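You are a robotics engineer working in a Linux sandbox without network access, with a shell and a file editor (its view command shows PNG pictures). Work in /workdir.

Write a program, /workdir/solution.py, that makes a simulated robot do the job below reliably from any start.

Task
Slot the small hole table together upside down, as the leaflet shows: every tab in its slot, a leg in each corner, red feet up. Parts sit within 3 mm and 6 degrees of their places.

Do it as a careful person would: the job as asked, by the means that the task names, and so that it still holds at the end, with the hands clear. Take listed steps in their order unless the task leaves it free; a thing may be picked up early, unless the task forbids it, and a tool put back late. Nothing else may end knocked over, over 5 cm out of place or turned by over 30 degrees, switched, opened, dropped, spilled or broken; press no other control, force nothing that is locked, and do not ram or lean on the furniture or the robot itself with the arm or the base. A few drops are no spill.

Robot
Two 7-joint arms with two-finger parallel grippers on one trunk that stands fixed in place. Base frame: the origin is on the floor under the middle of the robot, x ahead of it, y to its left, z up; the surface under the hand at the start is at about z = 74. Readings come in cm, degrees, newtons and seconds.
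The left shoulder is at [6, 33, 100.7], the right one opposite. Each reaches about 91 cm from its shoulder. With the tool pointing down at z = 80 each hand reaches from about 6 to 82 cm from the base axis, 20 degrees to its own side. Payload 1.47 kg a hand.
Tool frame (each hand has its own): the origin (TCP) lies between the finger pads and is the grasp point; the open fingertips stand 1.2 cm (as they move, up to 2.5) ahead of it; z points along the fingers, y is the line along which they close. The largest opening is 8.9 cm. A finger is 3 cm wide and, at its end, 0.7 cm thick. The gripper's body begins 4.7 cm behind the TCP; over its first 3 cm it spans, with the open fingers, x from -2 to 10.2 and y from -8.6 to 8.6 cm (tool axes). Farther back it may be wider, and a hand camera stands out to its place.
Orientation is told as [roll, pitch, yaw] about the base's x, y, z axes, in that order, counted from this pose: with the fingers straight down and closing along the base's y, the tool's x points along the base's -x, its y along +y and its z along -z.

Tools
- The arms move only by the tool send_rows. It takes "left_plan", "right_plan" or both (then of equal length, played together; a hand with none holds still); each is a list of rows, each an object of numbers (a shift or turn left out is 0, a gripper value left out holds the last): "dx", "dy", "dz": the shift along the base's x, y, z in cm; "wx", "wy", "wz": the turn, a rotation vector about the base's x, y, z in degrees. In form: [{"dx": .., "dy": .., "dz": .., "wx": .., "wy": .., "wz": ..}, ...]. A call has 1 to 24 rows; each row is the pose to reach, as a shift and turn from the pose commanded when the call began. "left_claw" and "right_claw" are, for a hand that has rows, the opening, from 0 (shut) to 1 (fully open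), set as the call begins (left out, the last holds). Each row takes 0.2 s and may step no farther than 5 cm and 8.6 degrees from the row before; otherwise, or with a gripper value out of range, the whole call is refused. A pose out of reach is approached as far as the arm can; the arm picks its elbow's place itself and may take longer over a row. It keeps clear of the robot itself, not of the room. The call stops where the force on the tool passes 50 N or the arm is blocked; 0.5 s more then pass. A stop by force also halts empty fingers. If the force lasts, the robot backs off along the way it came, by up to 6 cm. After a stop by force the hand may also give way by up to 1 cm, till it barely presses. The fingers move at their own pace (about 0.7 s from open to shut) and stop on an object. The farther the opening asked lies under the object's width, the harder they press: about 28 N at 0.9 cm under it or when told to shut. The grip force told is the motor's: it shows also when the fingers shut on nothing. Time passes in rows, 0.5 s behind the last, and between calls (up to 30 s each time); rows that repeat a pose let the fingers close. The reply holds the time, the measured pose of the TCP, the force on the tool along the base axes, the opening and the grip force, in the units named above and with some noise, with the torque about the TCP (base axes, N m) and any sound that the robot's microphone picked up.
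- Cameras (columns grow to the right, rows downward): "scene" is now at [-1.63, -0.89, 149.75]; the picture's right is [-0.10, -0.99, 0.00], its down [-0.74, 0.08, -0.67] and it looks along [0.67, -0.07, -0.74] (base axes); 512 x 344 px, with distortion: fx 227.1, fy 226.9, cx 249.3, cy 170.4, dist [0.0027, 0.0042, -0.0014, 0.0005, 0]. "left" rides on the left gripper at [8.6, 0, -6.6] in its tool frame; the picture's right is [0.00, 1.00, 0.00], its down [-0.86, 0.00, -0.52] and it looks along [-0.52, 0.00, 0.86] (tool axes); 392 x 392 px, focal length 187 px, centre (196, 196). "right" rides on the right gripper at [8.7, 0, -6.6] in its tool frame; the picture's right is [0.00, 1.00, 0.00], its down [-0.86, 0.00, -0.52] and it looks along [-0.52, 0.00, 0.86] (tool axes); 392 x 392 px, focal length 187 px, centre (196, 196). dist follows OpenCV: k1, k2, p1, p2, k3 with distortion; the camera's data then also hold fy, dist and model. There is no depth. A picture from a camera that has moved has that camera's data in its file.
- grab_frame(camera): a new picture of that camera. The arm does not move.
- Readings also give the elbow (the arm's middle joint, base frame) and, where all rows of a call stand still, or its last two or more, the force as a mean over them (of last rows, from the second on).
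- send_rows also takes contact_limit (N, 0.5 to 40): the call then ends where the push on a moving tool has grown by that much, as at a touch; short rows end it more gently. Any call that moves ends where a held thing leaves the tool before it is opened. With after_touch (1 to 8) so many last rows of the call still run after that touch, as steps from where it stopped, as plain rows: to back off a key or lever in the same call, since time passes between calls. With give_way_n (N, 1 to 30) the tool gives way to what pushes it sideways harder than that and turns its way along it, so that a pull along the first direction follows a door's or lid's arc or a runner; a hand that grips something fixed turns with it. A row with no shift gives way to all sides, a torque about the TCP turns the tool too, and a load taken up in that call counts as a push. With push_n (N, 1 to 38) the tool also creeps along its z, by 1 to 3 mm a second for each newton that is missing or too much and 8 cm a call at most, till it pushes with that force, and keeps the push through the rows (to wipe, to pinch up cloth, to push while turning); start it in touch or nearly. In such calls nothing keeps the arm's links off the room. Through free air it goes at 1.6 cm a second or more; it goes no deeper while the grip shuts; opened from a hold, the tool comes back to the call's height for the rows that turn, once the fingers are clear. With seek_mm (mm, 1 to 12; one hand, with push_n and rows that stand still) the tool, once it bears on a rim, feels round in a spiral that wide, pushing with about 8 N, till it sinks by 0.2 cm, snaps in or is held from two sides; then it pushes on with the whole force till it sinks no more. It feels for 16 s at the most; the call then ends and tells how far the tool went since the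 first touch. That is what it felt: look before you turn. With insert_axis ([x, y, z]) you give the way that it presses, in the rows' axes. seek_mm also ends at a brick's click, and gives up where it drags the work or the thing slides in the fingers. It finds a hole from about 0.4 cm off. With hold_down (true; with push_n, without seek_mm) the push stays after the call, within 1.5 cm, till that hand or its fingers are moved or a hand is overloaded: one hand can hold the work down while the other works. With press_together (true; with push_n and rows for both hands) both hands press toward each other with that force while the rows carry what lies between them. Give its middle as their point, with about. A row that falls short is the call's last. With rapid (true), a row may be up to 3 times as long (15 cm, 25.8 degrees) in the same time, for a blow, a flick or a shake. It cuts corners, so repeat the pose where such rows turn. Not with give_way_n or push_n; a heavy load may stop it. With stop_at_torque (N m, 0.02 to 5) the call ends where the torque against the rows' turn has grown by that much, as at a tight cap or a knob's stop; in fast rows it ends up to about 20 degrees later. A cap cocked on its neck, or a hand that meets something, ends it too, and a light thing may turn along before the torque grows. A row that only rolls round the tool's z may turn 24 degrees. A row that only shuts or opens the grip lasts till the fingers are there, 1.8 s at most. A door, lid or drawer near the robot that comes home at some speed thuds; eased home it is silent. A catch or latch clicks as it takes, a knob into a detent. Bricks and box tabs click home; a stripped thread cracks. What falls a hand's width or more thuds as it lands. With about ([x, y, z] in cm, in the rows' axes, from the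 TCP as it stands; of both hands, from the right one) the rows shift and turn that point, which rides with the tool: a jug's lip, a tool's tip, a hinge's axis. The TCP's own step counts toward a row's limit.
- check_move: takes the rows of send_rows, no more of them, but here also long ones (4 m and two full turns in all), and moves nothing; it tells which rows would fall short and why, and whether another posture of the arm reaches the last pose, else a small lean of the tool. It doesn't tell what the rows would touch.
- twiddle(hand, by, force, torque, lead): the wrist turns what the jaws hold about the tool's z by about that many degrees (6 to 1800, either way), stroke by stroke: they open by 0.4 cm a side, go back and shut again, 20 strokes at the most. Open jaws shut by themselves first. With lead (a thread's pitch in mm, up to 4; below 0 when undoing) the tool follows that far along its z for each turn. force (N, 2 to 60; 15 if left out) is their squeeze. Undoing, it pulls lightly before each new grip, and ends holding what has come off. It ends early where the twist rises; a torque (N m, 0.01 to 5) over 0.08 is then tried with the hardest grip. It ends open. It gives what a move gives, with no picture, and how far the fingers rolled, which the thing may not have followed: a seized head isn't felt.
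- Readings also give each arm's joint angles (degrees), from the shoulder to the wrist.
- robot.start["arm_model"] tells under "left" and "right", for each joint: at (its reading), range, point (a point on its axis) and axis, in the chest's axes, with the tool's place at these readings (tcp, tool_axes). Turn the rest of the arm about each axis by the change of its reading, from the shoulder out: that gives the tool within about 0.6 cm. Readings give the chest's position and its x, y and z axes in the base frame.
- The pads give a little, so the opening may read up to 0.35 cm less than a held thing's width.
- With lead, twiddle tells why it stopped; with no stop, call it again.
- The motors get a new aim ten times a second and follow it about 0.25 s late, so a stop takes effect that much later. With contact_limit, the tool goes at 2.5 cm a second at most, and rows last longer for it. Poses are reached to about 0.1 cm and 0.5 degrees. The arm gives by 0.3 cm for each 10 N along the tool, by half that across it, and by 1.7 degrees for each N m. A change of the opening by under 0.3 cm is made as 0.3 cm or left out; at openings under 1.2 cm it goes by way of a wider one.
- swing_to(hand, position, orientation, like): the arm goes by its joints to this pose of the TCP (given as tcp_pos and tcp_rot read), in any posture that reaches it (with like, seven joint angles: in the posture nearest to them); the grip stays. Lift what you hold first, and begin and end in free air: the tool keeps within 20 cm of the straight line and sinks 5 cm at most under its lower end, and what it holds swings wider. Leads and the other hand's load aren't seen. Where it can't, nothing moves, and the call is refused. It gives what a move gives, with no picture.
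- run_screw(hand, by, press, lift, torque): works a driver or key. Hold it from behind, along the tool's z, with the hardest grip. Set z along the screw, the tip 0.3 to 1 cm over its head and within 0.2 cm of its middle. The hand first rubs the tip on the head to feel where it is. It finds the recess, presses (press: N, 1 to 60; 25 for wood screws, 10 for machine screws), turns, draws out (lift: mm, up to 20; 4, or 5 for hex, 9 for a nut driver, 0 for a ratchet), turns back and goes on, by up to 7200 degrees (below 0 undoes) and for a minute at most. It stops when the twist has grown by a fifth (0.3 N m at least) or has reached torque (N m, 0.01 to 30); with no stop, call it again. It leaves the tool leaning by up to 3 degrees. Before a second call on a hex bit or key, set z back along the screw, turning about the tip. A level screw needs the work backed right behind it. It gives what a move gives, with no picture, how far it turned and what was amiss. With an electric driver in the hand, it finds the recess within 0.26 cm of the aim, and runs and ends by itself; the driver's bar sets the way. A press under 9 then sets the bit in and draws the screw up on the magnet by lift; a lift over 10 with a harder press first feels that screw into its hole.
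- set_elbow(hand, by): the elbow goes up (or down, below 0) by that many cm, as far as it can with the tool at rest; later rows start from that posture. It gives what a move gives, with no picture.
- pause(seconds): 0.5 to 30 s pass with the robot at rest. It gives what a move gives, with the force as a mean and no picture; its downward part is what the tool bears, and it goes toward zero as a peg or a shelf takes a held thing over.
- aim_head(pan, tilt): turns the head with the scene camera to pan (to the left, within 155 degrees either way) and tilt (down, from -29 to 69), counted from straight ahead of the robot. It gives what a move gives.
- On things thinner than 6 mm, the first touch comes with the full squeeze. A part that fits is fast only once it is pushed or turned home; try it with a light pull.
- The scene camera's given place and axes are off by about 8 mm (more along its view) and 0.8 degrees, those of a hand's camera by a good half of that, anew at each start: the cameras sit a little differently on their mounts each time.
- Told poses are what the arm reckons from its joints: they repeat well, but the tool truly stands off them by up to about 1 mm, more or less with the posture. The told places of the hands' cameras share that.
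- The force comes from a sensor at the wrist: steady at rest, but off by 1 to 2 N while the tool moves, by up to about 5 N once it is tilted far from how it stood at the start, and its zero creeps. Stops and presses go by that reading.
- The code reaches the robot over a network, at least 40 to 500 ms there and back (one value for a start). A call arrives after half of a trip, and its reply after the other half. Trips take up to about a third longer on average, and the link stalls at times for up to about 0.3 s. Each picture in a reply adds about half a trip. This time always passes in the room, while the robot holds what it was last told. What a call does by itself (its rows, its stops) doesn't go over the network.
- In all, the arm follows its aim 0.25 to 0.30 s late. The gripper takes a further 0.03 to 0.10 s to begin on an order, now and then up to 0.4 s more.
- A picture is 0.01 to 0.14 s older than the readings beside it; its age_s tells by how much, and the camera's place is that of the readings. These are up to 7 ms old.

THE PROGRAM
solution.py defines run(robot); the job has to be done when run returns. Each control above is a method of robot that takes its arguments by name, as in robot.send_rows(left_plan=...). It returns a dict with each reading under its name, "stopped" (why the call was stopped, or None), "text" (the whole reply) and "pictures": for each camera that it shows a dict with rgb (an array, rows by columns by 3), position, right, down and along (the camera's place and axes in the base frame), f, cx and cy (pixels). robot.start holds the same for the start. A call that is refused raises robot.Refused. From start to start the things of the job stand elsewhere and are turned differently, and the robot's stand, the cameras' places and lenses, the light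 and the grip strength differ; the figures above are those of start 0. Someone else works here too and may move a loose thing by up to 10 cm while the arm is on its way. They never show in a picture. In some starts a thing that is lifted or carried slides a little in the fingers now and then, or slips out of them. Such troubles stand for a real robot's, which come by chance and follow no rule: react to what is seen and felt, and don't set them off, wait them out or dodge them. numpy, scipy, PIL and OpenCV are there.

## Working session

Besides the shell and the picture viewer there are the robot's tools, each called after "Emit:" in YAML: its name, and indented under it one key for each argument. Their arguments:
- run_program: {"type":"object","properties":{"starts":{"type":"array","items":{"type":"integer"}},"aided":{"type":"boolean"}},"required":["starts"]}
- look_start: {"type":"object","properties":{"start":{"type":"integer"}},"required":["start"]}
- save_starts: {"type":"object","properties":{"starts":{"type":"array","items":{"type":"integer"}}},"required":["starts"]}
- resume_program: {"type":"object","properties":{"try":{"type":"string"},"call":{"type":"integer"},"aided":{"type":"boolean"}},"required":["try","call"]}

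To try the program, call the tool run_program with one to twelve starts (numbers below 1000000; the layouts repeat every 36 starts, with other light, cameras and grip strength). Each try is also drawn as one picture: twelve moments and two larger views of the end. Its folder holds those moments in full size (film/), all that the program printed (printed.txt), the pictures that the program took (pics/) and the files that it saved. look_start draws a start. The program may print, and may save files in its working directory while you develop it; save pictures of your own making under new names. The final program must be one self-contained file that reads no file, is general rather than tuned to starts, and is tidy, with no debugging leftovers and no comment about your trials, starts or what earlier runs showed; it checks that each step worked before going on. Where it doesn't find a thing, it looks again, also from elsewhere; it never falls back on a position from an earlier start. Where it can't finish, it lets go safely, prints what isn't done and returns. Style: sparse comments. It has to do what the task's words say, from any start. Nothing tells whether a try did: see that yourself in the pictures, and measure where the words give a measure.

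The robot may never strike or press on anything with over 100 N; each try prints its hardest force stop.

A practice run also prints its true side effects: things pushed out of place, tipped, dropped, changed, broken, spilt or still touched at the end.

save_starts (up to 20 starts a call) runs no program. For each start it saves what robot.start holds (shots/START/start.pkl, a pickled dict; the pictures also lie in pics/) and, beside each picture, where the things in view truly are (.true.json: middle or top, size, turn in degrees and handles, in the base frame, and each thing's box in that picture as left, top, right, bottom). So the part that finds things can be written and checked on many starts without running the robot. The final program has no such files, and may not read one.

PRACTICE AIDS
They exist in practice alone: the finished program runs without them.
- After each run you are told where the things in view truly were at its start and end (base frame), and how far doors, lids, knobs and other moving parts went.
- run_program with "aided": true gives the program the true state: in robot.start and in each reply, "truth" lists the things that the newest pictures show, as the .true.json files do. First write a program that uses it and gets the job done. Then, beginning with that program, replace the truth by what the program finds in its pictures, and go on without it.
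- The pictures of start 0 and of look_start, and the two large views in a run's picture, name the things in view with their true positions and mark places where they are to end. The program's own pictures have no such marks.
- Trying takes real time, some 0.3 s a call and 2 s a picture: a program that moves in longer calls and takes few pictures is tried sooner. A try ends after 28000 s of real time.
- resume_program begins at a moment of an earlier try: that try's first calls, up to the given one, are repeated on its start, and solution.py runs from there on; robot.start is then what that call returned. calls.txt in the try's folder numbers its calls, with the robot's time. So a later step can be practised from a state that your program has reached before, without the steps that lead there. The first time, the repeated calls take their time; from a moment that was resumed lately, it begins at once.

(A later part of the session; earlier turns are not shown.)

Emit:
run_program:
  starts: [3024,3025,3026,3027,3028,3029,3030,3031,3032,3033,3034,3035]

```text
start 3024: the program ran to its end; ended at 985 s after 620 calls; force stops 0; side effects: none; picture: runs/055_start3024/film.png
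truly, at the start (base frame, cm): slotted hole plate middle [75.1, -0.9, 74.3], turned -93.0 degrees; long rib middle [72.0, 27.6, 76.9], turned 0.0 degrees; long apron middle [72.0, 24.2, 76.9], turned 0.0 degrees; long rib middle [72.0, 20.8, 76.9], turned 0.0 degrees; long apron middle [72.0, 17.4, 76.9], turned 0.0 degrees; cross rib middle [72.0, -18.4, 76.9], turned 0.0 degrees; short apron middle [72.0, -21.8, 76.9], turned 0.0 degrees; cross rib middle [72.0, -25.2, 76.9], turned 0.0 degrees; short apron middle [72.0, -28.6, 76.9], turned 0.0 degrees; square tube leg middle [58.9, -9.7, 79.5], turned -29.0 degrees; square tube leg middle [74.3, -34.4, 79.5], turned -100.0 degrees; square tube leg middle [55.0, -3.3, 79.5], turned 96.0 degrees; square tube leg middle [51.7, -15.0, 79.5], turned 135.0 degrees; blue hose middle [58.5, 49.6, 74.5]; yellow plug middle [69.4, 61.3, 75.0], turned -90.0 degrees; blue plug middle [69.7, 54.7, 74.8], turned -90.0 degrees
truly, at the end (base frame, cm): slotted hole plate middle [59.3, 1.6, 74.3], turned -95.0 degrees; long rib middle [54.3, 2.0, 76.6], turned -95.0 degrees; long apron middle [68.8, 0.8, 76.6], turned -95.0 degrees; long rib middle [64.3, 1.2, 76.6], turned -95.0 degrees; long apron middle [49.8, 2.4, 76.6], turned -95.0 degrees; cross rib middle [59.8, 9.0, 76.6], turned -5.0 degrees; short apron middle [58.3, -10.4, 76.6], turned -5.0 degrees; cross rib middle [58.7, -5.9, 76.6], turned -5.0 degrees; short apron middle [60.2, 13.6, 76.6], turned -5.0 degrees; square tube leg middle [51.2, -7.6, 80.1], turned -5.0 degrees; square tube leg middle [52.8, 11.9, 80.1], turned -95.0 degrees; square tube leg middle [67.3, 10.7, 80.1], turned 86.0 degrees; square tube leg middle [65.7, -8.7, 80.1], turned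 175.0 degrees; blue hose middle [58.5, 49.6, 74.5]
The table is assembled.

start 3025: the program ran to its end; ended at 763 s after 504 calls; force stops 0; side effects: none; picture: runs/055_start3025/film.png
truly, at the start (base frame, cm): slotted hole plate middle [63.2, -0.9, 74.3], turned -97.0 degrees; long rib middle [62.0, 27.6, 76.9], turned 0.0 degrees; long apron middle [62.0, 24.2, 76.9], turned 0.0 degrees; long rib middle [62.0, 20.8, 76.9], turned 0.0 degrees; long apron middle [62.0, 17.4, 76.9], turned 0.0 degrees; cross rib middle [62.0, -18.4, 76.9], turned 0.0 degrees; short apron middle [62.0, -21.8, 76.9], turned 0.0 degrees; cross rib middle [62.0, -25.2, 76.9], turned 0.0 degrees; short apron middle [62.0, -28.6, 76.9], turned 0.0 degrees; square tube leg middle [43.5, -25.7, 79.5], turned -148.0 degrees; square tube leg middle [45.0, -17.0, 79.5], turned -159.0 degrees; square tube leg middle [46.0, 21.3, 79.5], turned -173.0 degrees; square tube leg middle [42.7, 2.3, 79.5], turned -144.0 degrees; yellow plug middle [59.4, 61.3, 75.0], turned -90.0 degrees; blue hose middle [48.5, 49.6, 74.5]; blue plug middle [59.7, 54.7, 74.8], turned -90.0 degrees
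truly, at the end (base frame, cm): slotted hole plate middle [63.2, -0.9, 74.3], turned -97.0 degrees; long rib middle [58.2, -0.4, 76.6], turned -97.0 degrees; long apron middle [53.7, 0.2, 76.6], turned -97.0 degrees; long rib middle [68.1, -1.5, 76.6], turned -97.0 degrees; long apron middle [72.6, -2.0, 76.6], turned 83.0 degrees; cross rib middle [64.0, 6.5, 76.6], turned -7.0 degrees; short apron middle [61.7, -12.9, 76.6], turned -7.0 degrees; cross rib middle [62.3, -8.4, 76.6], turned -7.0 degrees; short apron middle [64.6, 11.0, 76.6], turned -7.0 degrees; square tube leg middle [57.1, 9.6, 80.1], turned -96.0 degrees; square tube leg middle [54.8, -9.7, 80.1], turned 173.0 degrees; square tube leg middle [71.5, 7.9, 80.1], turned -97.0 degrees; square tube leg middle [69.2, -11.5, 80.1], turned -96.0 degrees; blue hose middle [48.5, 49.6, 74.5]; knurled nut middle [52.6, -58.0, 74.8], turned -90.0 degrees; blue plug middle [59.7, 44.3, 74.8], turned -90.0 degrees
The table is assembled.

start 3026: the program ran to its end; ended at 902 s after 530 calls; force stops 0; side effects: none; picture: runs/055_start3026/film.png
truly, at the start (base frame, cm): slotted hole plate middle [54.7, 6.8, 74.3], turned -91.0 degrees; long rib middle [57.0, 32.6, 76.9], turned 0.0 degrees; long apron middle [57.0, 29.2, 76.9], turned 0.0 degrees; long rib middle [57.0, 25.8, 76.9], turned 0.0 degrees; long apron middle [57.0, 22.4, 76.9], turned 0.0 degrees; cross rib middle [57.0, -13.4, 76.9], turned 0.0 degrees; short apron middle [57.0, -16.8, 76.9], turned 0.0 degrees; cross rib middle [57.0, -20.2, 76.9], turned 0.0 degrees; short apron middle [57.0, -23.6, 76.9], turned 0.0 degrees; square tube leg middle [71.4, -32.5, 79.5], turned -6.0 degrees; square tube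 leg middle [38.3, -8.7, 79.5], turned 50.0 degrees; square tube leg middle [39.4, 23.1, 79.5], turned -42.0 degrees; square tube leg middle [38.0, 3.9, 79.5], turned -76.0 degrees; knurled nut middle [47.6, -53.0, 74.8], turned -90.0 degrees; pipe flange middle [55.4, -52.0, 74.9], turned -90.0 degrees; stop peg middle [63.6, -52.5, 77.5], turned -90.0 degrees
truly, at the end (base frame, cm): slotted hole plate middle [54.7, 6.8, 74.3], turned -91.0 degrees; long rib middle [59.7, 6.7, 76.6], turned -91.0 degrees; long apron middle [45.2, 7.0, 76.6], turned -91.0 degrees; long rib middle [49.7, 6.9, 76.6], turned -91.0 degrees; long apron middle [64.2, 6.6, 76.6], turned -91.0 degrees; cross rib middle [54.6, -0.7, 76.6], turned -1.0 degrees; short apron middle [55.0, 18.8, 76.6], turned -1.0 degrees; cross rib middle [54.9, 14.3, 76.6], turned -1.0 degrees; short apron middle [54.4, -5.2, 76.6], turned -1.0 degrees; square tube leg middle [47.7, 16.7, 80.1], turned -1.0 degrees; square tube leg middle [61.8, -3.1, 80.1], turned 89.0 degrees; square tube leg middle [47.2, -2.8, 80.1], turned -91.0 degrees; square tube leg middle [62.1, 16.4, 80.1], turned -91.0 degrees; knurled nut middle [47.6, -53.0, 74.8], turned -90.0 degrees; blue hose middle [43.5, 54.5, 74.5]; knurled nut middle [47.6, -60.0, 74.8], turned -90.0 degrees
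The table is assembled.

start 3027: the program ran to its end; ended at 868 s after 578 calls; force stops 0; side effects: none; picture: runs/055_start3027/film.png
truly, at the start (base frame, cm): slotted hole plate middle [61.8, 2.0, 74.3], turned -178.0 degrees; long rib middle [62.0, 32.6, 76.9], turned 0.0 degrees; long apron middle [62.0, 29.2, 76.9], turned 0.0 degrees; long rib middle [62.0, 25.8, 76.9], turned 0.0 degrees; long apron middle [62.0, 22.4, 76.9], turned 0.0 degrees; cross rib middle [62.0, -13.4, 76.9], turned 0.0 degrees; short apron middle [62.0, -16.8, 76.9], turned 0.0 degrees; cross rib middle [62.0, -20.2, 76.9], turned 0.0 degrees; short apron middle [62.0, -23.6, 76.9], turned 0.0 degrees; square tube leg middle [59.9, -29.2, 79.5], turned 135.0 degrees; square tube leg middle [41.7, -29.6, 79.5], turned 104.0 degrees; square tube leg middle [47.3, -13.4, 79.5], turned 7.0 degrees; square tube leg middle [43.9, -22.8, 79.5], turned 7.0 degrees; pipe flange middle [60.4, -52.0, 74.9], turned -90.0 degrees; stop peg middle [68.6, -52.5, 77.5], turned -90.0 degrees; knurled nut middle [52.6, -53.0, 74.8], turned -90.0 degrees
truly, at the end (base frame, cm): slotted hole plate middle [61.8, 2.0, 74.3], turned -178.0 degrees; long rib middle [61.6, 6.9, 76.6], turned 2.0 degrees; long apron middle [61.5, 11.5, 76.6], turned 2.0 degrees; long rib middle [62.0, -3.0, 76.6], turned 2.0 degrees; long apron middle [62.1, -7.6, 76.6], turned 2.0 degrees; cross rib middle [69.3, 2.2, 76.6], turned -88.0 degrees; short apron middle [73.8, 2.4, 76.6], turned -88.0 degrees; cross rib middle [54.3, 1.7, 76.6], turned 92.0 degrees; short apron middle [49.7, 1.5, 76.6], turned 92.0 degrees; square tube leg middle [52.2, -5.7, 80.1], turned -178.0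 degrees; square tube leg middle [51.7, 8.9, 80.1], turned -179.0 degrees; square tube leg middle [71.8, -4.9, 80.1], turned 2.0 degrees; square tube leg middle [71.2, 9.6, 80.1], turned 92.0 degrees; blue hose middle [48.5, 54.5, 74.5]; knurled nut middle [52.6, -53.0, 74.8], turned -90.0 degrees; knurled nut middle [52.6, -60.0, 74.8], turned -90.0 degrees
The table is assembled.

start 3028: the program ran to its end; ended at 899 s after 598 calls; force stops 0; side effects: none; picture: runs/055_start3028/film.png
truly, at the start (base frame, cm): slotted hole plate middle [71.6, 12.0, 74.3], turned -86.0 degrees; long rib middle [72.0, 37.6, 76.9], turned 0.0 degrees; long apron middle [72.0, 34.2, 76.9], turned 0.0 degrees; long rib middle [72.0, 30.8, 76.9], turned 0.0 degrees; long apron middle [72.0, 27.4, 76.9], turned 0.0 degrees; cross rib middle [72.0, -8.4, 76.9], turned 0.0 degrees; short apron middle [72.0, -11.8, 76.9], turned 0.0 degrees; cross rib middle [72.0, -15.2, 76.9], turned 0.0 degrees; short apron middle [72.0, -18.6, 76.9], turned 0.0 degrees; square tube leg middle [54.2, -2.9, 79.5], turned -100.0 degrees; square tube leg middle [55.2, -12.5, 79.5], turned 61.0 degrees; square tube leg middle [56.2, 15.7, 79.5], turned -167.0 degrees; square tube leg middle [53.9, 6.3, 79.5], turned -101.0 degrees
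truly, at the end (base frame, cm): slotted hole plate middle [59.9, 8.1, 74.3], turned -85.0 degrees; long rib middle [64.8, 8.6, 76.6], turned -85.0 degrees; long apron middle [69.4, 8.9, 76.6], turned -85.0 degrees; long rib middle [54.9, 7.7, 76.6], turned -85.0 degrees; long apron middle [50.4, 7.3, 76.6], turned -85.0 degrees; cross rib middle [60.5, 0.7, 76.6], turned 5.0 degrees; short apron middle [58.8, 20.1, 76.6], turned 5.0 degrees; cross rib middle [59.2, 15.6, 76.6], turned 5.0 degrees; short apron middle [60.9, -3.8, 76.6], turned 5.0 degrees; square tube leg middle [51.7, 17.3, 80.1], turned -85.0 degrees; square tube leg middle [68.0, -0.9, 80.1], turned 95.0 degrees; square tube leg middle [66.2, 18.6, 80.1], turned -175.0 degrees; square tube leg middle [53.4, -2.2, 80.1], turned -85.0 degrees; blue hose middle [58.5, 59.6, 74.5]; knurled nut middle [62.6, -48.0, 74.8], turned -90.0 degrees; knurled nut middle [62.6, -55.0, 74.8], turned -90.0 degrees
The table is assembled.

start 3029: the program ran to its end; ended at 1144 s after 719 calls; force stops 0; side effects: none; picture: runs/055_start3029/film.png
truly, at the start (base frame, cm): slotted hole plate middle [58.2, 4.4, 74.3], turned -100.0 degrees; long rib middle [62.0, 32.6, 76.9], turned 0.0 degrees; long apron middle [62.0, 29.2, 76.9], turned 0.0 degrees; long rib middle [62.0, 25.8, 76.9], turned 0.0 degrees; long apron middle [62.0, 22.4, 76.9], turned 0.0 degrees; cross rib middle [62.0, -13.4, 76.9], turned 0.0 degrees; short apron middle [62.0, -16.8, 76.9], turned 0.0 degrees; cross rib middle [62.0, -20.2, 76.9], turned 0.0 degrees; short apron middle [62.0, -23.6, 76.9], turned 0.0 degrees; square tube leg middle [54.4, -29.9, 79.5], turned 66.0 degrees; square tube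 leg middle [64.3, -29.0, 79.5], turned 61.0 degrees; square tube leg middle [44.1, 26.4, 79.5], turned 51.0 degrees; square tube leg middle [48.9, -14.5, 79.5], turned -178.0 degrees
truly, at the end (base frame, cm): slotted hole plate middle [58.1, 4.5, 74.3], turned -101.0 degrees; long rib middle [53.2, 5.4, 76.6], turned -101.0 degrees; long apron middle [67.5, 2.7, 76.6], turned -101.0 degrees; long rib middle [63.0, 3.5, 76.6], turned -101.0 degrees; long apron middle [48.8, 6.3, 76.6], turned -101.0 degrees; cross rib middle [59.5, 11.8, 76.6], turned -11.0 degrees; short apron middle [60.4, 16.3, 76.6], turned 169.0 degrees; cross rib middle [56.7, -2.9, 76.6], turned 169.0 degrees; short apron middle [55.8, -7.3, 76.6], turned -11.0 degrees; square tube leg middle [49.1, -3.8, 80.1], turned 79.0 degrees; square tube leg middle [63.4, -6.6, 80.1], turned 79.0 degrees; square tube leg middle [52.8, 15.5, 80.1], turned -101.0 degrees; square tube leg middle [67.1, 12.7, 80.1], turned 169.0 degrees; blue hose middle [48.5, 54.6, 74.5]; knurled nut middle [52.6, -53.0, 74.8], turned -90.0 degrees; knurled nut middle [52.6, -60.0, 74.8], turned -90.0 degrees
Setback: a cross rib slipped out of the fingers
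Setback: a short apron slipped out of the fingers
The table is assembled.

start 3030: the program ran to its end; ended at 802 s after 537 calls; force stops 0; side effects: none; picture: runs/055_start3030/film.png
truly, at the start (base frame, cm): slotted hole plate middle [62.8, -3.5, 74.3], turned -92.0 degrees; long rib middle [62.0, 22.6, 76.9], turned 0.0 degrees; long apron middle [62.0, 19.2, 76.9], turned 0.0 degrees; long rib middle [62.0, 15.8, 76.9], turned 0.0 degrees; long apron middle [62.0, 12.4, 76.9], turned 0.0 degrees; cross rib middle [62.0, -23.4, 76.9], turned 0.0 degrees; short apron middle [62.0, -26.8, 76.9], turned 0.0 degrees; cross rib middle [62.0, -30.2, 76.9], turned 0.0 degrees; short apron middle [62.0, -33.6, 76.9], turned 0.0 degrees; square tube leg middle [47.2, -16.1, 79.5], turned 24.0 degrees; square tube leg middle [67.5, -42.3, 79.5], turned 167.0 degrees; square tube leg middle [45.1, -5.9, 79.5], turned 95.0 degrees; square tube leg middle [46.4, -26.5, 79.5], turned -157.0 degrees; knurled nut middle [52.6, -63.0, 74.8], turned -90.0 degrees; pipe flange middle [60.4, -62.0, 74.9], turned -90.0 degrees
truly, at the end (base frame, cm): slotted hole plate middle [62.8, -3.5, 74.3], turned -92.0 degrees; long rib middle [57.8, -3.3, 76.6], turned -92.0 degrees; long apron middle [53.3, -3.1, 76.6], turned -92.0 degrees; long rib middle [67.8, -3.7, 76.6], turned 88.0 degrees; long apron middle [72.3, -3.9, 76.6], turned 88.0 degrees; cross rib middle [62.5, -11.0, 76.6], turned -2.0 degrees; short apron middle [62.3, -15.6, 76.6], turned -2.0 degrees; cross rib middle [63.1, 4.0, 76.6], turned -3.0 degrees; short apron middle [63.2, 8.5, 76.6], turned -2.0 degrees; square tube leg middle [70.4, 5.9, 80.1], turned 87.0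 degrees; square tube leg middle [55.1, -13.1, 80.1], turned -3.0 degrees; square tube leg middle [55.9, 6.6, 80.1], turned 88.0 degrees; square tube leg middle [69.6, -13.6, 80.1], turned -92.0 degrees; blue hose middle [48.5, 44.6, 74.5]; knurled nut middle [52.6, -63.0, 74.8], turned -90.0 degrees; blue plug middle [59.7, 49.7, 74.8], turned -90.0 degrees
Setback: the hand met something on its way
The table is assembled.

start 3031: the program ran to its end; ended at 796 s after 502 calls; force stops 0; side effects: none; picture: runs/055_start3031/film.png
truly, at the start (base frame, cm): slotted hole plate middle [59.1, 0.8, 74.3], turned 104.0 degrees; long rib middle [62.0, 27.6, 76.9], turned 0.0 degrees; long apron middle [62.0, 24.2, 76.9], turned 0.0 degrees; long rib middle [62.0, 20.8, 76.9], turned 0.0 degrees; long apron middle [62.0, 17.4, 76.9], turned 0.0 degrees; cross rib middle [62.0, -18.4, 76.9], turned 0.0 degrees; short apron middle [62.0, -21.8, 76.9], turned 0.0 degrees; cross rib middle [62.0, -25.2, 76.9], turned 0.0 degrees; short apron middle [62.0, -28.6, 76.9], turned 0.0 degrees; square tube leg middle [48.0, -18.7, 79.5], turned 7.0 degrees; square tube leg middle [43.1, -31.2, 79.5], turned -48.0 degrees; square tube leg middle [42.5, 14.8, 79.5], turned -92.0 degrees; square tube leg middle [41.4, -12.1, 79.5], turned -50.0 degrees; knurled nut middle [52.6, -58.0, 74.8], turned -90.0 degrees; pipe flange middle [60.4, -57.0, 74.9], turned -90.0 degrees; stop peg middle [68.6, -57.5, 77.5], turned -90.0 degrees
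truly, at the end (base frame, cm): slotted hole plate middle [59.1, 0.8, 74.3], turned 104.0 degrees; long rib middle [54.2, -0.4, 76.6], turned -76.0 degrees; long apron middle [49.8, -1.4, 76.6], turned -76.0 degrees; long rib middle [64.0, 1.9, 76.6], turned -76.0 degrees; long apron middle [68.4, 3.0, 76.6], turned -77.0 degrees; cross rib middle [60.9, -6.5, 76.6], turned 14.0 degrees; short apron middle [61.9, -10.9, 76.6], turned 13.0 degrees; cross rib middle [57.3, 8.1, 76.6], turned 13.0 degrees; short apron middle [56.3, 12.5, 76.6], turned 13.0 degrees; square tube leg middle [54.3, -10.4, 80.1], turned 14.0 degrees; square tube leg middle [49.7, 8.6, 80.1], turned 13.0 degrees; square tube leg middle [63.9, 12.0, 80.1], turned -76.0 degrees; square tube leg middle [68.4, -7.1, 80.1], turned 14.0 degrees; blue hose middle [48.5, 49.6, 74.5]; knurled nut middle [52.6, -58.0, 74.8], turned -90.0 degrees; blue plug middle [59.7, 44.3, 74.8], turned -90.0 degrees
The table is assembled.

start 3032: the program ran to its end; ended at 887 s after 614 calls; force stops 0; side effects: none; picture: runs/055_start3032/film.png
truly, at the start (base frame, cm): slotted hole plate middle [65.7, 0.1, 74.3], turned -7.0 degrees; long rib middle [67.0, 27.6, 76.9], turned 0.0 degrees; long apron middle [67.0, 24.2, 76.9], turned 0.0 degrees; long rib middle [67.0, 20.8, 76.9], turned 0.0 degrees; long apron middle [67.0, 17.4, 76.9], turned 0.0 degrees; cross rib middle [67.0, -18.4, 76.9], turned 0.0 degrees; short apron middle [67.0, -21.8, 76.9], turned 0.0 degrees; cross rib middle [67.0, -25.2, 76.9], turned 0.0 degrees; short apron middle [67.0, -28.6, 76.9], turned 0.0 degrees; square tube leg middle [80.8, -34.7, 79.5], turned -110.0 degrees; square tube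 leg middle [53.6, -21.7, 79.5], turned 172.0 degrees; square tube leg middle [48.1, 22.0, 79.5], turned 141.0 degrees; square tube leg middle [52.5, -36.0, 79.5], turned -109.0 degrees
truly, at the end (base frame, cm): slotted hole plate middle [60.4, -2.9, 74.3], turned -7.0 degrees; long rib middle [59.8, -7.8, 76.6], turned -7.0 degrees; long apron middle [59.3, -12.3, 76.6], turned -7.0 degrees; long rib middle [61.1, 2.1, 76.6], turned -7.0 degrees; long apron middle [61.7, 6.6, 76.6], turned -7.0 degrees; cross rib middle [67.9, -3.8, 76.6], turned 83.0 degrees; short apron middle [72.4, -4.4, 76.6], turned 83.0 degrees; cross rib middle [53.0, -1.9, 76.6], turned 83.0 degrees; short apron middle [48.5, -1.3, 76.6], turned 83.0 degrees; square tube leg middle [71.1, 3.1, 80.1], turned -97.0 degrees; square tube leg middle [49.8, -8.9, 80.1], turned 173.0 degrees; square tube leg middle [51.7, 5.5, 80.1], turned 173.0 degrees; square tube leg middle [69.1, -11.3, 80.1], turned -97.0 degrees; blue hose middle [53.5, 49.6, 74.5]; knurled nut middle [57.6, -58.0, 74.8], turned -90.0 degrees
The table is assembled.

start 3033: the program ran to its end; ended at 874 s after 587 calls; force stops 0; side effects: none; picture: runs/055_start3033/film.png
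truly, at the start (base frame, cm): slotted hole plate middle [73.1, 14.0, 74.3], turned -91.0 degrees; long rib middle [72.0, 42.6, 76.9], turned 0.0 degrees; long apron middle [72.0, 39.2, 76.9], turned 0.0 degrees; long rib middle [72.0, 35.8, 76.9], turned 0.0 degrees; long apron middle [72.0, 32.4, 76.9], turned 0.0 degrees; cross rib middle [72.0, -3.4, 76.9], turned 0.0 degrees; short apron middle [72.0, -6.8, 76.9], turned 0.0 degrees; cross rib middle [72.0, -10.2, 76.9], turned 0.0 degrees; short apron middle [72.0, -13.6, 76.9], turned 0.0 degrees; square tube leg middle [65.0, -20.9, 79.5], turned -142.0 degrees; square tube leg middle [87.1, -17.4, 79.5], turned 162.0 degrees; square tube leg middle [56.7, -0.9, 79.5], turned 23.0 degrees; square tube leg middle [57.4, 22.7, 79.5], turned 136.0 degrees; knurled nut middle [62.6, -50.0, 74.8], turned -90.0 degrees; branch saddle middle [69.6, -50.0, 75.5], turned -90.0 degrees; knurled nut middle [62.6, -43.0, 74.8], turned -90.0 degrees
truly, at the end (base frame, cm): slotted hole plate middle [63.1, 15.5, 74.3], turned -91.0 degrees; long rib middle [58.1, 15.6, 76.6], turned -91.0 degrees; long apron middle [72.6, 15.4, 76.6], turned -91.0 degrees; long rib middle [68.1, 15.5, 76.6], turned -91.0 degrees; long apron middle [53.6, 15.6, 76.6], turned -91.0 degrees; cross rib middle [63.2, 23.0, 76.6], turned -1.0 degrees; short apron middle [63.2, 27.6, 76.6], turned -1.0 degrees; cross rib middle [63.0, 8.1, 76.6], turned -1.0 degrees; short apron middle [63.0, 3.5, 76.6], turned -1.0 degrees; square tube leg middle [70.2, 5.7, 80.1], turned 89.0 degrees; square tube leg middle [55.9, 25.5, 80.1], turned -91.0 degrees; square tube leg middle [70.5, 25.2, 80.1], turned -1.0 degrees; square tube leg middle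 [55.6, 5.9, 80.1], turned 89.0 degrees; knurled nut middle [62.6, -50.0, 74.8], turned -90.0 degrees; knurled nut middle [62.6, -43.0, 74.8], turned -90.0 degrees
Setback: a leg slipped out of the fingers
The table is assembled.

start 3034: the program ran to its end; ended at 1279 s after 714 calls; force stops 0; side effects: none; picture: runs/055_start3034/film.png
truly, at the start (base frame, cm): slotted hole plate middle [67.9, 2.2, 74.3], turned -90.0 degrees; long rib middle [67.0, 32.6, 76.9], turned 0.0 degrees; long apron middle [67.0, 29.2, 76.9], turned 0.0 degrees; long rib middle [67.0, 25.8, 76.9], turned 0.0 degrees; long apron middle [67.0, 22.4, 76.9], turned 0.0 degrees; cross rib middle [67.0, -13.4, 76.9], turned 0.0 degrees; short apron middle [67.0, -16.8, 76.9], turned 0.0 degrees; cross rib middle [67.0, -20.2, 76.9], turned 0.0 degrees; short apron middle [67.0, -23.6, 76.9], turned 0.0 degrees; square tube leg middle [48.7, -10.7, 79.5], turned 165.0 degrees; square tube leg middle [63.8, -31.4, 79.5], turned -97.0 degrees; square tube leg middle [53.1, 10.1, 79.5], turned 6.0 degrees; square tube leg middle [52.2, 1.5, 79.5], turned 103.0 degrees; knurled nut middle [57.6, -53.0, 74.8], turned -90.0 degrees; blue plug middle [64.7, 49.3, 74.8], turned -90.0 degrees; pipe flange middle [65.4, -52.0, 74.9], turned -90.0 degrees
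truly, at the end (base frame, cm): slotted hole plate middle [60.0, 2.6, 74.3], turned -90.0 degrees; long rib middle [55.0, 2.5, 76.6], turned -90.0 degrees; long apron middle [69.5, 2.7, 76.6], turned -90.0 degrees; long rib middle [65.0, 2.6, 76.6], turned -90.0 degrees; long apron middle [50.4, 2.6, 76.6], turned -90.0 degrees; cross rib middle [60.0, -4.9, 76.6], turned 0.0 degrees; short apron middle [60.0, -9.4, 76.6], turned 0.0 degrees; cross rib middle [59.9, 10.1, 76.6], turned 0.0 degrees; short apron middle [59.8, 14.6, 76.6], turned 0.0 degrees; square tube leg middle [67.1, 12.5, 80.1], turned -179.0 degrees; square tube leg middle [67.3, -7.1, 80.1], turned 0.0 degrees; square tube leg middle [52.8, -7.2, 80.1], turned 0.0 degrees; square tube leg middle [52.6, 12.4, 80.1], turned 90.0 degrees; blue hose middle [53.5, 54.6, 74.5]; knurled nut middle [57.6, -53.0, 74.8], turned -90.0 degrees; knurled nut middle [57.6, -60.0, 74.8], turned -90.0 degrees
Setback: a leg slipped out of the fingers
Setback: a short apron slipped out of the fingers
The table is assembled.

start 3035: the program crashed; ended at 89 s after 50 calls; force stops 0; side effects: none; picture: runs/055_start3035/film.png
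truly, at the start (base frame, cm): slotted hole plate middle [47.6, 9.5, 74.3], turned -177.0 degrees; long rib middle [57.0, 32.6, 76.9], turned 0.0 degrees; long apron middle [57.0, 29.2, 76.9], turned 0.0 degrees; long rib middle [57.0, 25.8, 76.9], turned 0.0 degrees; long apron middle [57.0, 22.4, 76.9], turned 0.0 degrees; cross rib middle [57.0, -13.4, 76.9], turned 0.0 degrees; short apron middle [57.0, -16.8, 76.9], turned 0.0 degrees; cross rib middle [57.0, -20.2, 76.9], turned 0.0 degrees; short apron middle [57.0, -23.6, 76.9], turned 0.0 degrees; square tube leg middle [60.6, -6.4, 79.5], turned -85.0 degrees; square tube leg middle [52.3, -29.5, 79.5], turned -122.0 degrees; square tube leg middle [41.0, 34.5, 79.5], turned -144.0 degrees; square tube leg middle [39.2, -21.4, 79.5], turned -17.0 degrees; pipe flange middle [55.4, -52.0, 74.9], turned -90.0 degrees; stop peg middle [63.6, -52.5, 77.5], turned -90.0 degrees; knurled nut middle [47.6, -53.0, 74.8], turned -90.0 degrees
truly, at the end (base frame, cm): slotted hole plate middle [47.6, 9.5, 74.3], turned -177.0 degrees; long rib middle [57.0, 32.6, 76.9], turned 0.0 degrees; long apron middle [57.0, 29.2, 76.9], turned 0.0 degrees; long rib middle [57.0, 25.8, 76.9], turned 0.0 degrees; long apron middle [57.0, 22.4, 76.9], turned 0.0 degrees; cross rib middle [57.0, -13.4, 76.9], turned 0.0 degrees; short apron middle [57.0, -16.8, 76.9], turned 0.0 degrees; cross rib middle [57.0, -20.2, 76.9], turned 0.0 degrees; short apron middle [57.0, -23.6, 76.9], turned 0.0 degrees; square tube leg middle [60.6, -6.4, 79.5], turned -85.0 degrees; square tube leg middle [52.3, -29.5, 79.5], turned -122.0 degrees; square tube leg middle [41.0, 34.5, 79.5], turned -144.0 degrees; square tube leg middle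 [39.2, -21.4, 79.5], turned -17.0 degrees; blue hose middle [43.5, 54.5, 74.5]; knurled nut middle [47.6, -53.0, 74.8], turned -90.0 degrees; knurled nut middle [47.6, -60.0, 74.8], turned -90.0 degrees
Traceback (most recent call last):
  File "solution.py", line 2173, in run
    job.work()
    ~~~~~~~~^^
  File "solution.py", line 2148, in work
    self.step() if self.area else self.survey()
                                  ~~~~~~~~~~~^^
  File "solution.py", line 1654, in survey
    self.map_table(views)
    ~~~~~~~~~~~~~~^^^^^^^
  File "solution.py", line 1204, in map_table
    ahead = np.c_[np.arange(x + 14, x + 46), np.full(32, side)]
            ~~~~~^^^^^^^^^^^^^^^^^^^^^^^^^^^^^^^^^^^^^^^^^^^^^^
ValueError: all the input array dimensions except for the concatenation axis must match exactly, but along dimension 0, the array at index 0 has size 33 and the array at index 1 has size 32
```

```bash
cd /workdir && grep -n "arange" solution.py
```

```text
157:    share = np.arange(1, count + 1)[:, None] / (count + 1)
171:    angle = np.arange(count) * 2 * np.pi / count
347:        keep = edges[np.arange(len(edges)), 13 + face + 2 * wall] > 0
373:        steps = np.arange(-reach - 1, reach + 1.01, 0.25)
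382:        best = np.arange(len(merit)), merit.argmax(1)
477:        self.points = np.stack(np.meshgrid(np.arange(*xs, cell), np.arange(*ys, cell)), -1)
637:        for x in np.arange(-4, 4.01, 0.15):
648:    found = area.search(views, top, top_outline('short apron'), np.arange(0, 180, 1.5), count, (14, 1.5), blockers)
665:    grid = np.stack(np.meshgrid(*(np.arange(1, n, 2) - 0.5 for n in size)), -1)
694:        body = list(itertools.product((-1.4, 1.4), (-1.4, 1.4), np.arange(-10.4, -1, 1.1)))
898:                drift = 0.2 * (usual - joints) * (np.arange(7) < 3) * (step < 6)
1058:        for x, (depth, tilt, opening), twist in itertools.product(np.arange(-7.5, 7.6, 1.5), styles, (0, -25, 25)):
1079:    for x, tilt, twist, yaw in itertools.product(np.arange(-6, 6.1, 1.5), tilts, twists, (0, 180)):
1095:        course, travel = axes @ frame(yaw=turn), np.arange(0, 15.1, 0.5)
1203:        for side in np.arange(y - 20, y + 21, 4):
1204:            ahead = np.c_[np.arange(x + 14, x + 46), np.full(32, side)]
1322:        for x, y in itertools.product(range(-24, 7, 2), np.arange(-12, 12.1, 1.5)):
1440:        for turn, x, tilt in itertools.product((0, 180), np.arange(-7, 7.1, 0.5), (0, 15, 30)):
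1523:            for z in np.arange(lowest, TABLE + 35):
1662:                               yaws=heading(self.plate.pose) + np.arange(-60, 61, 2))
```

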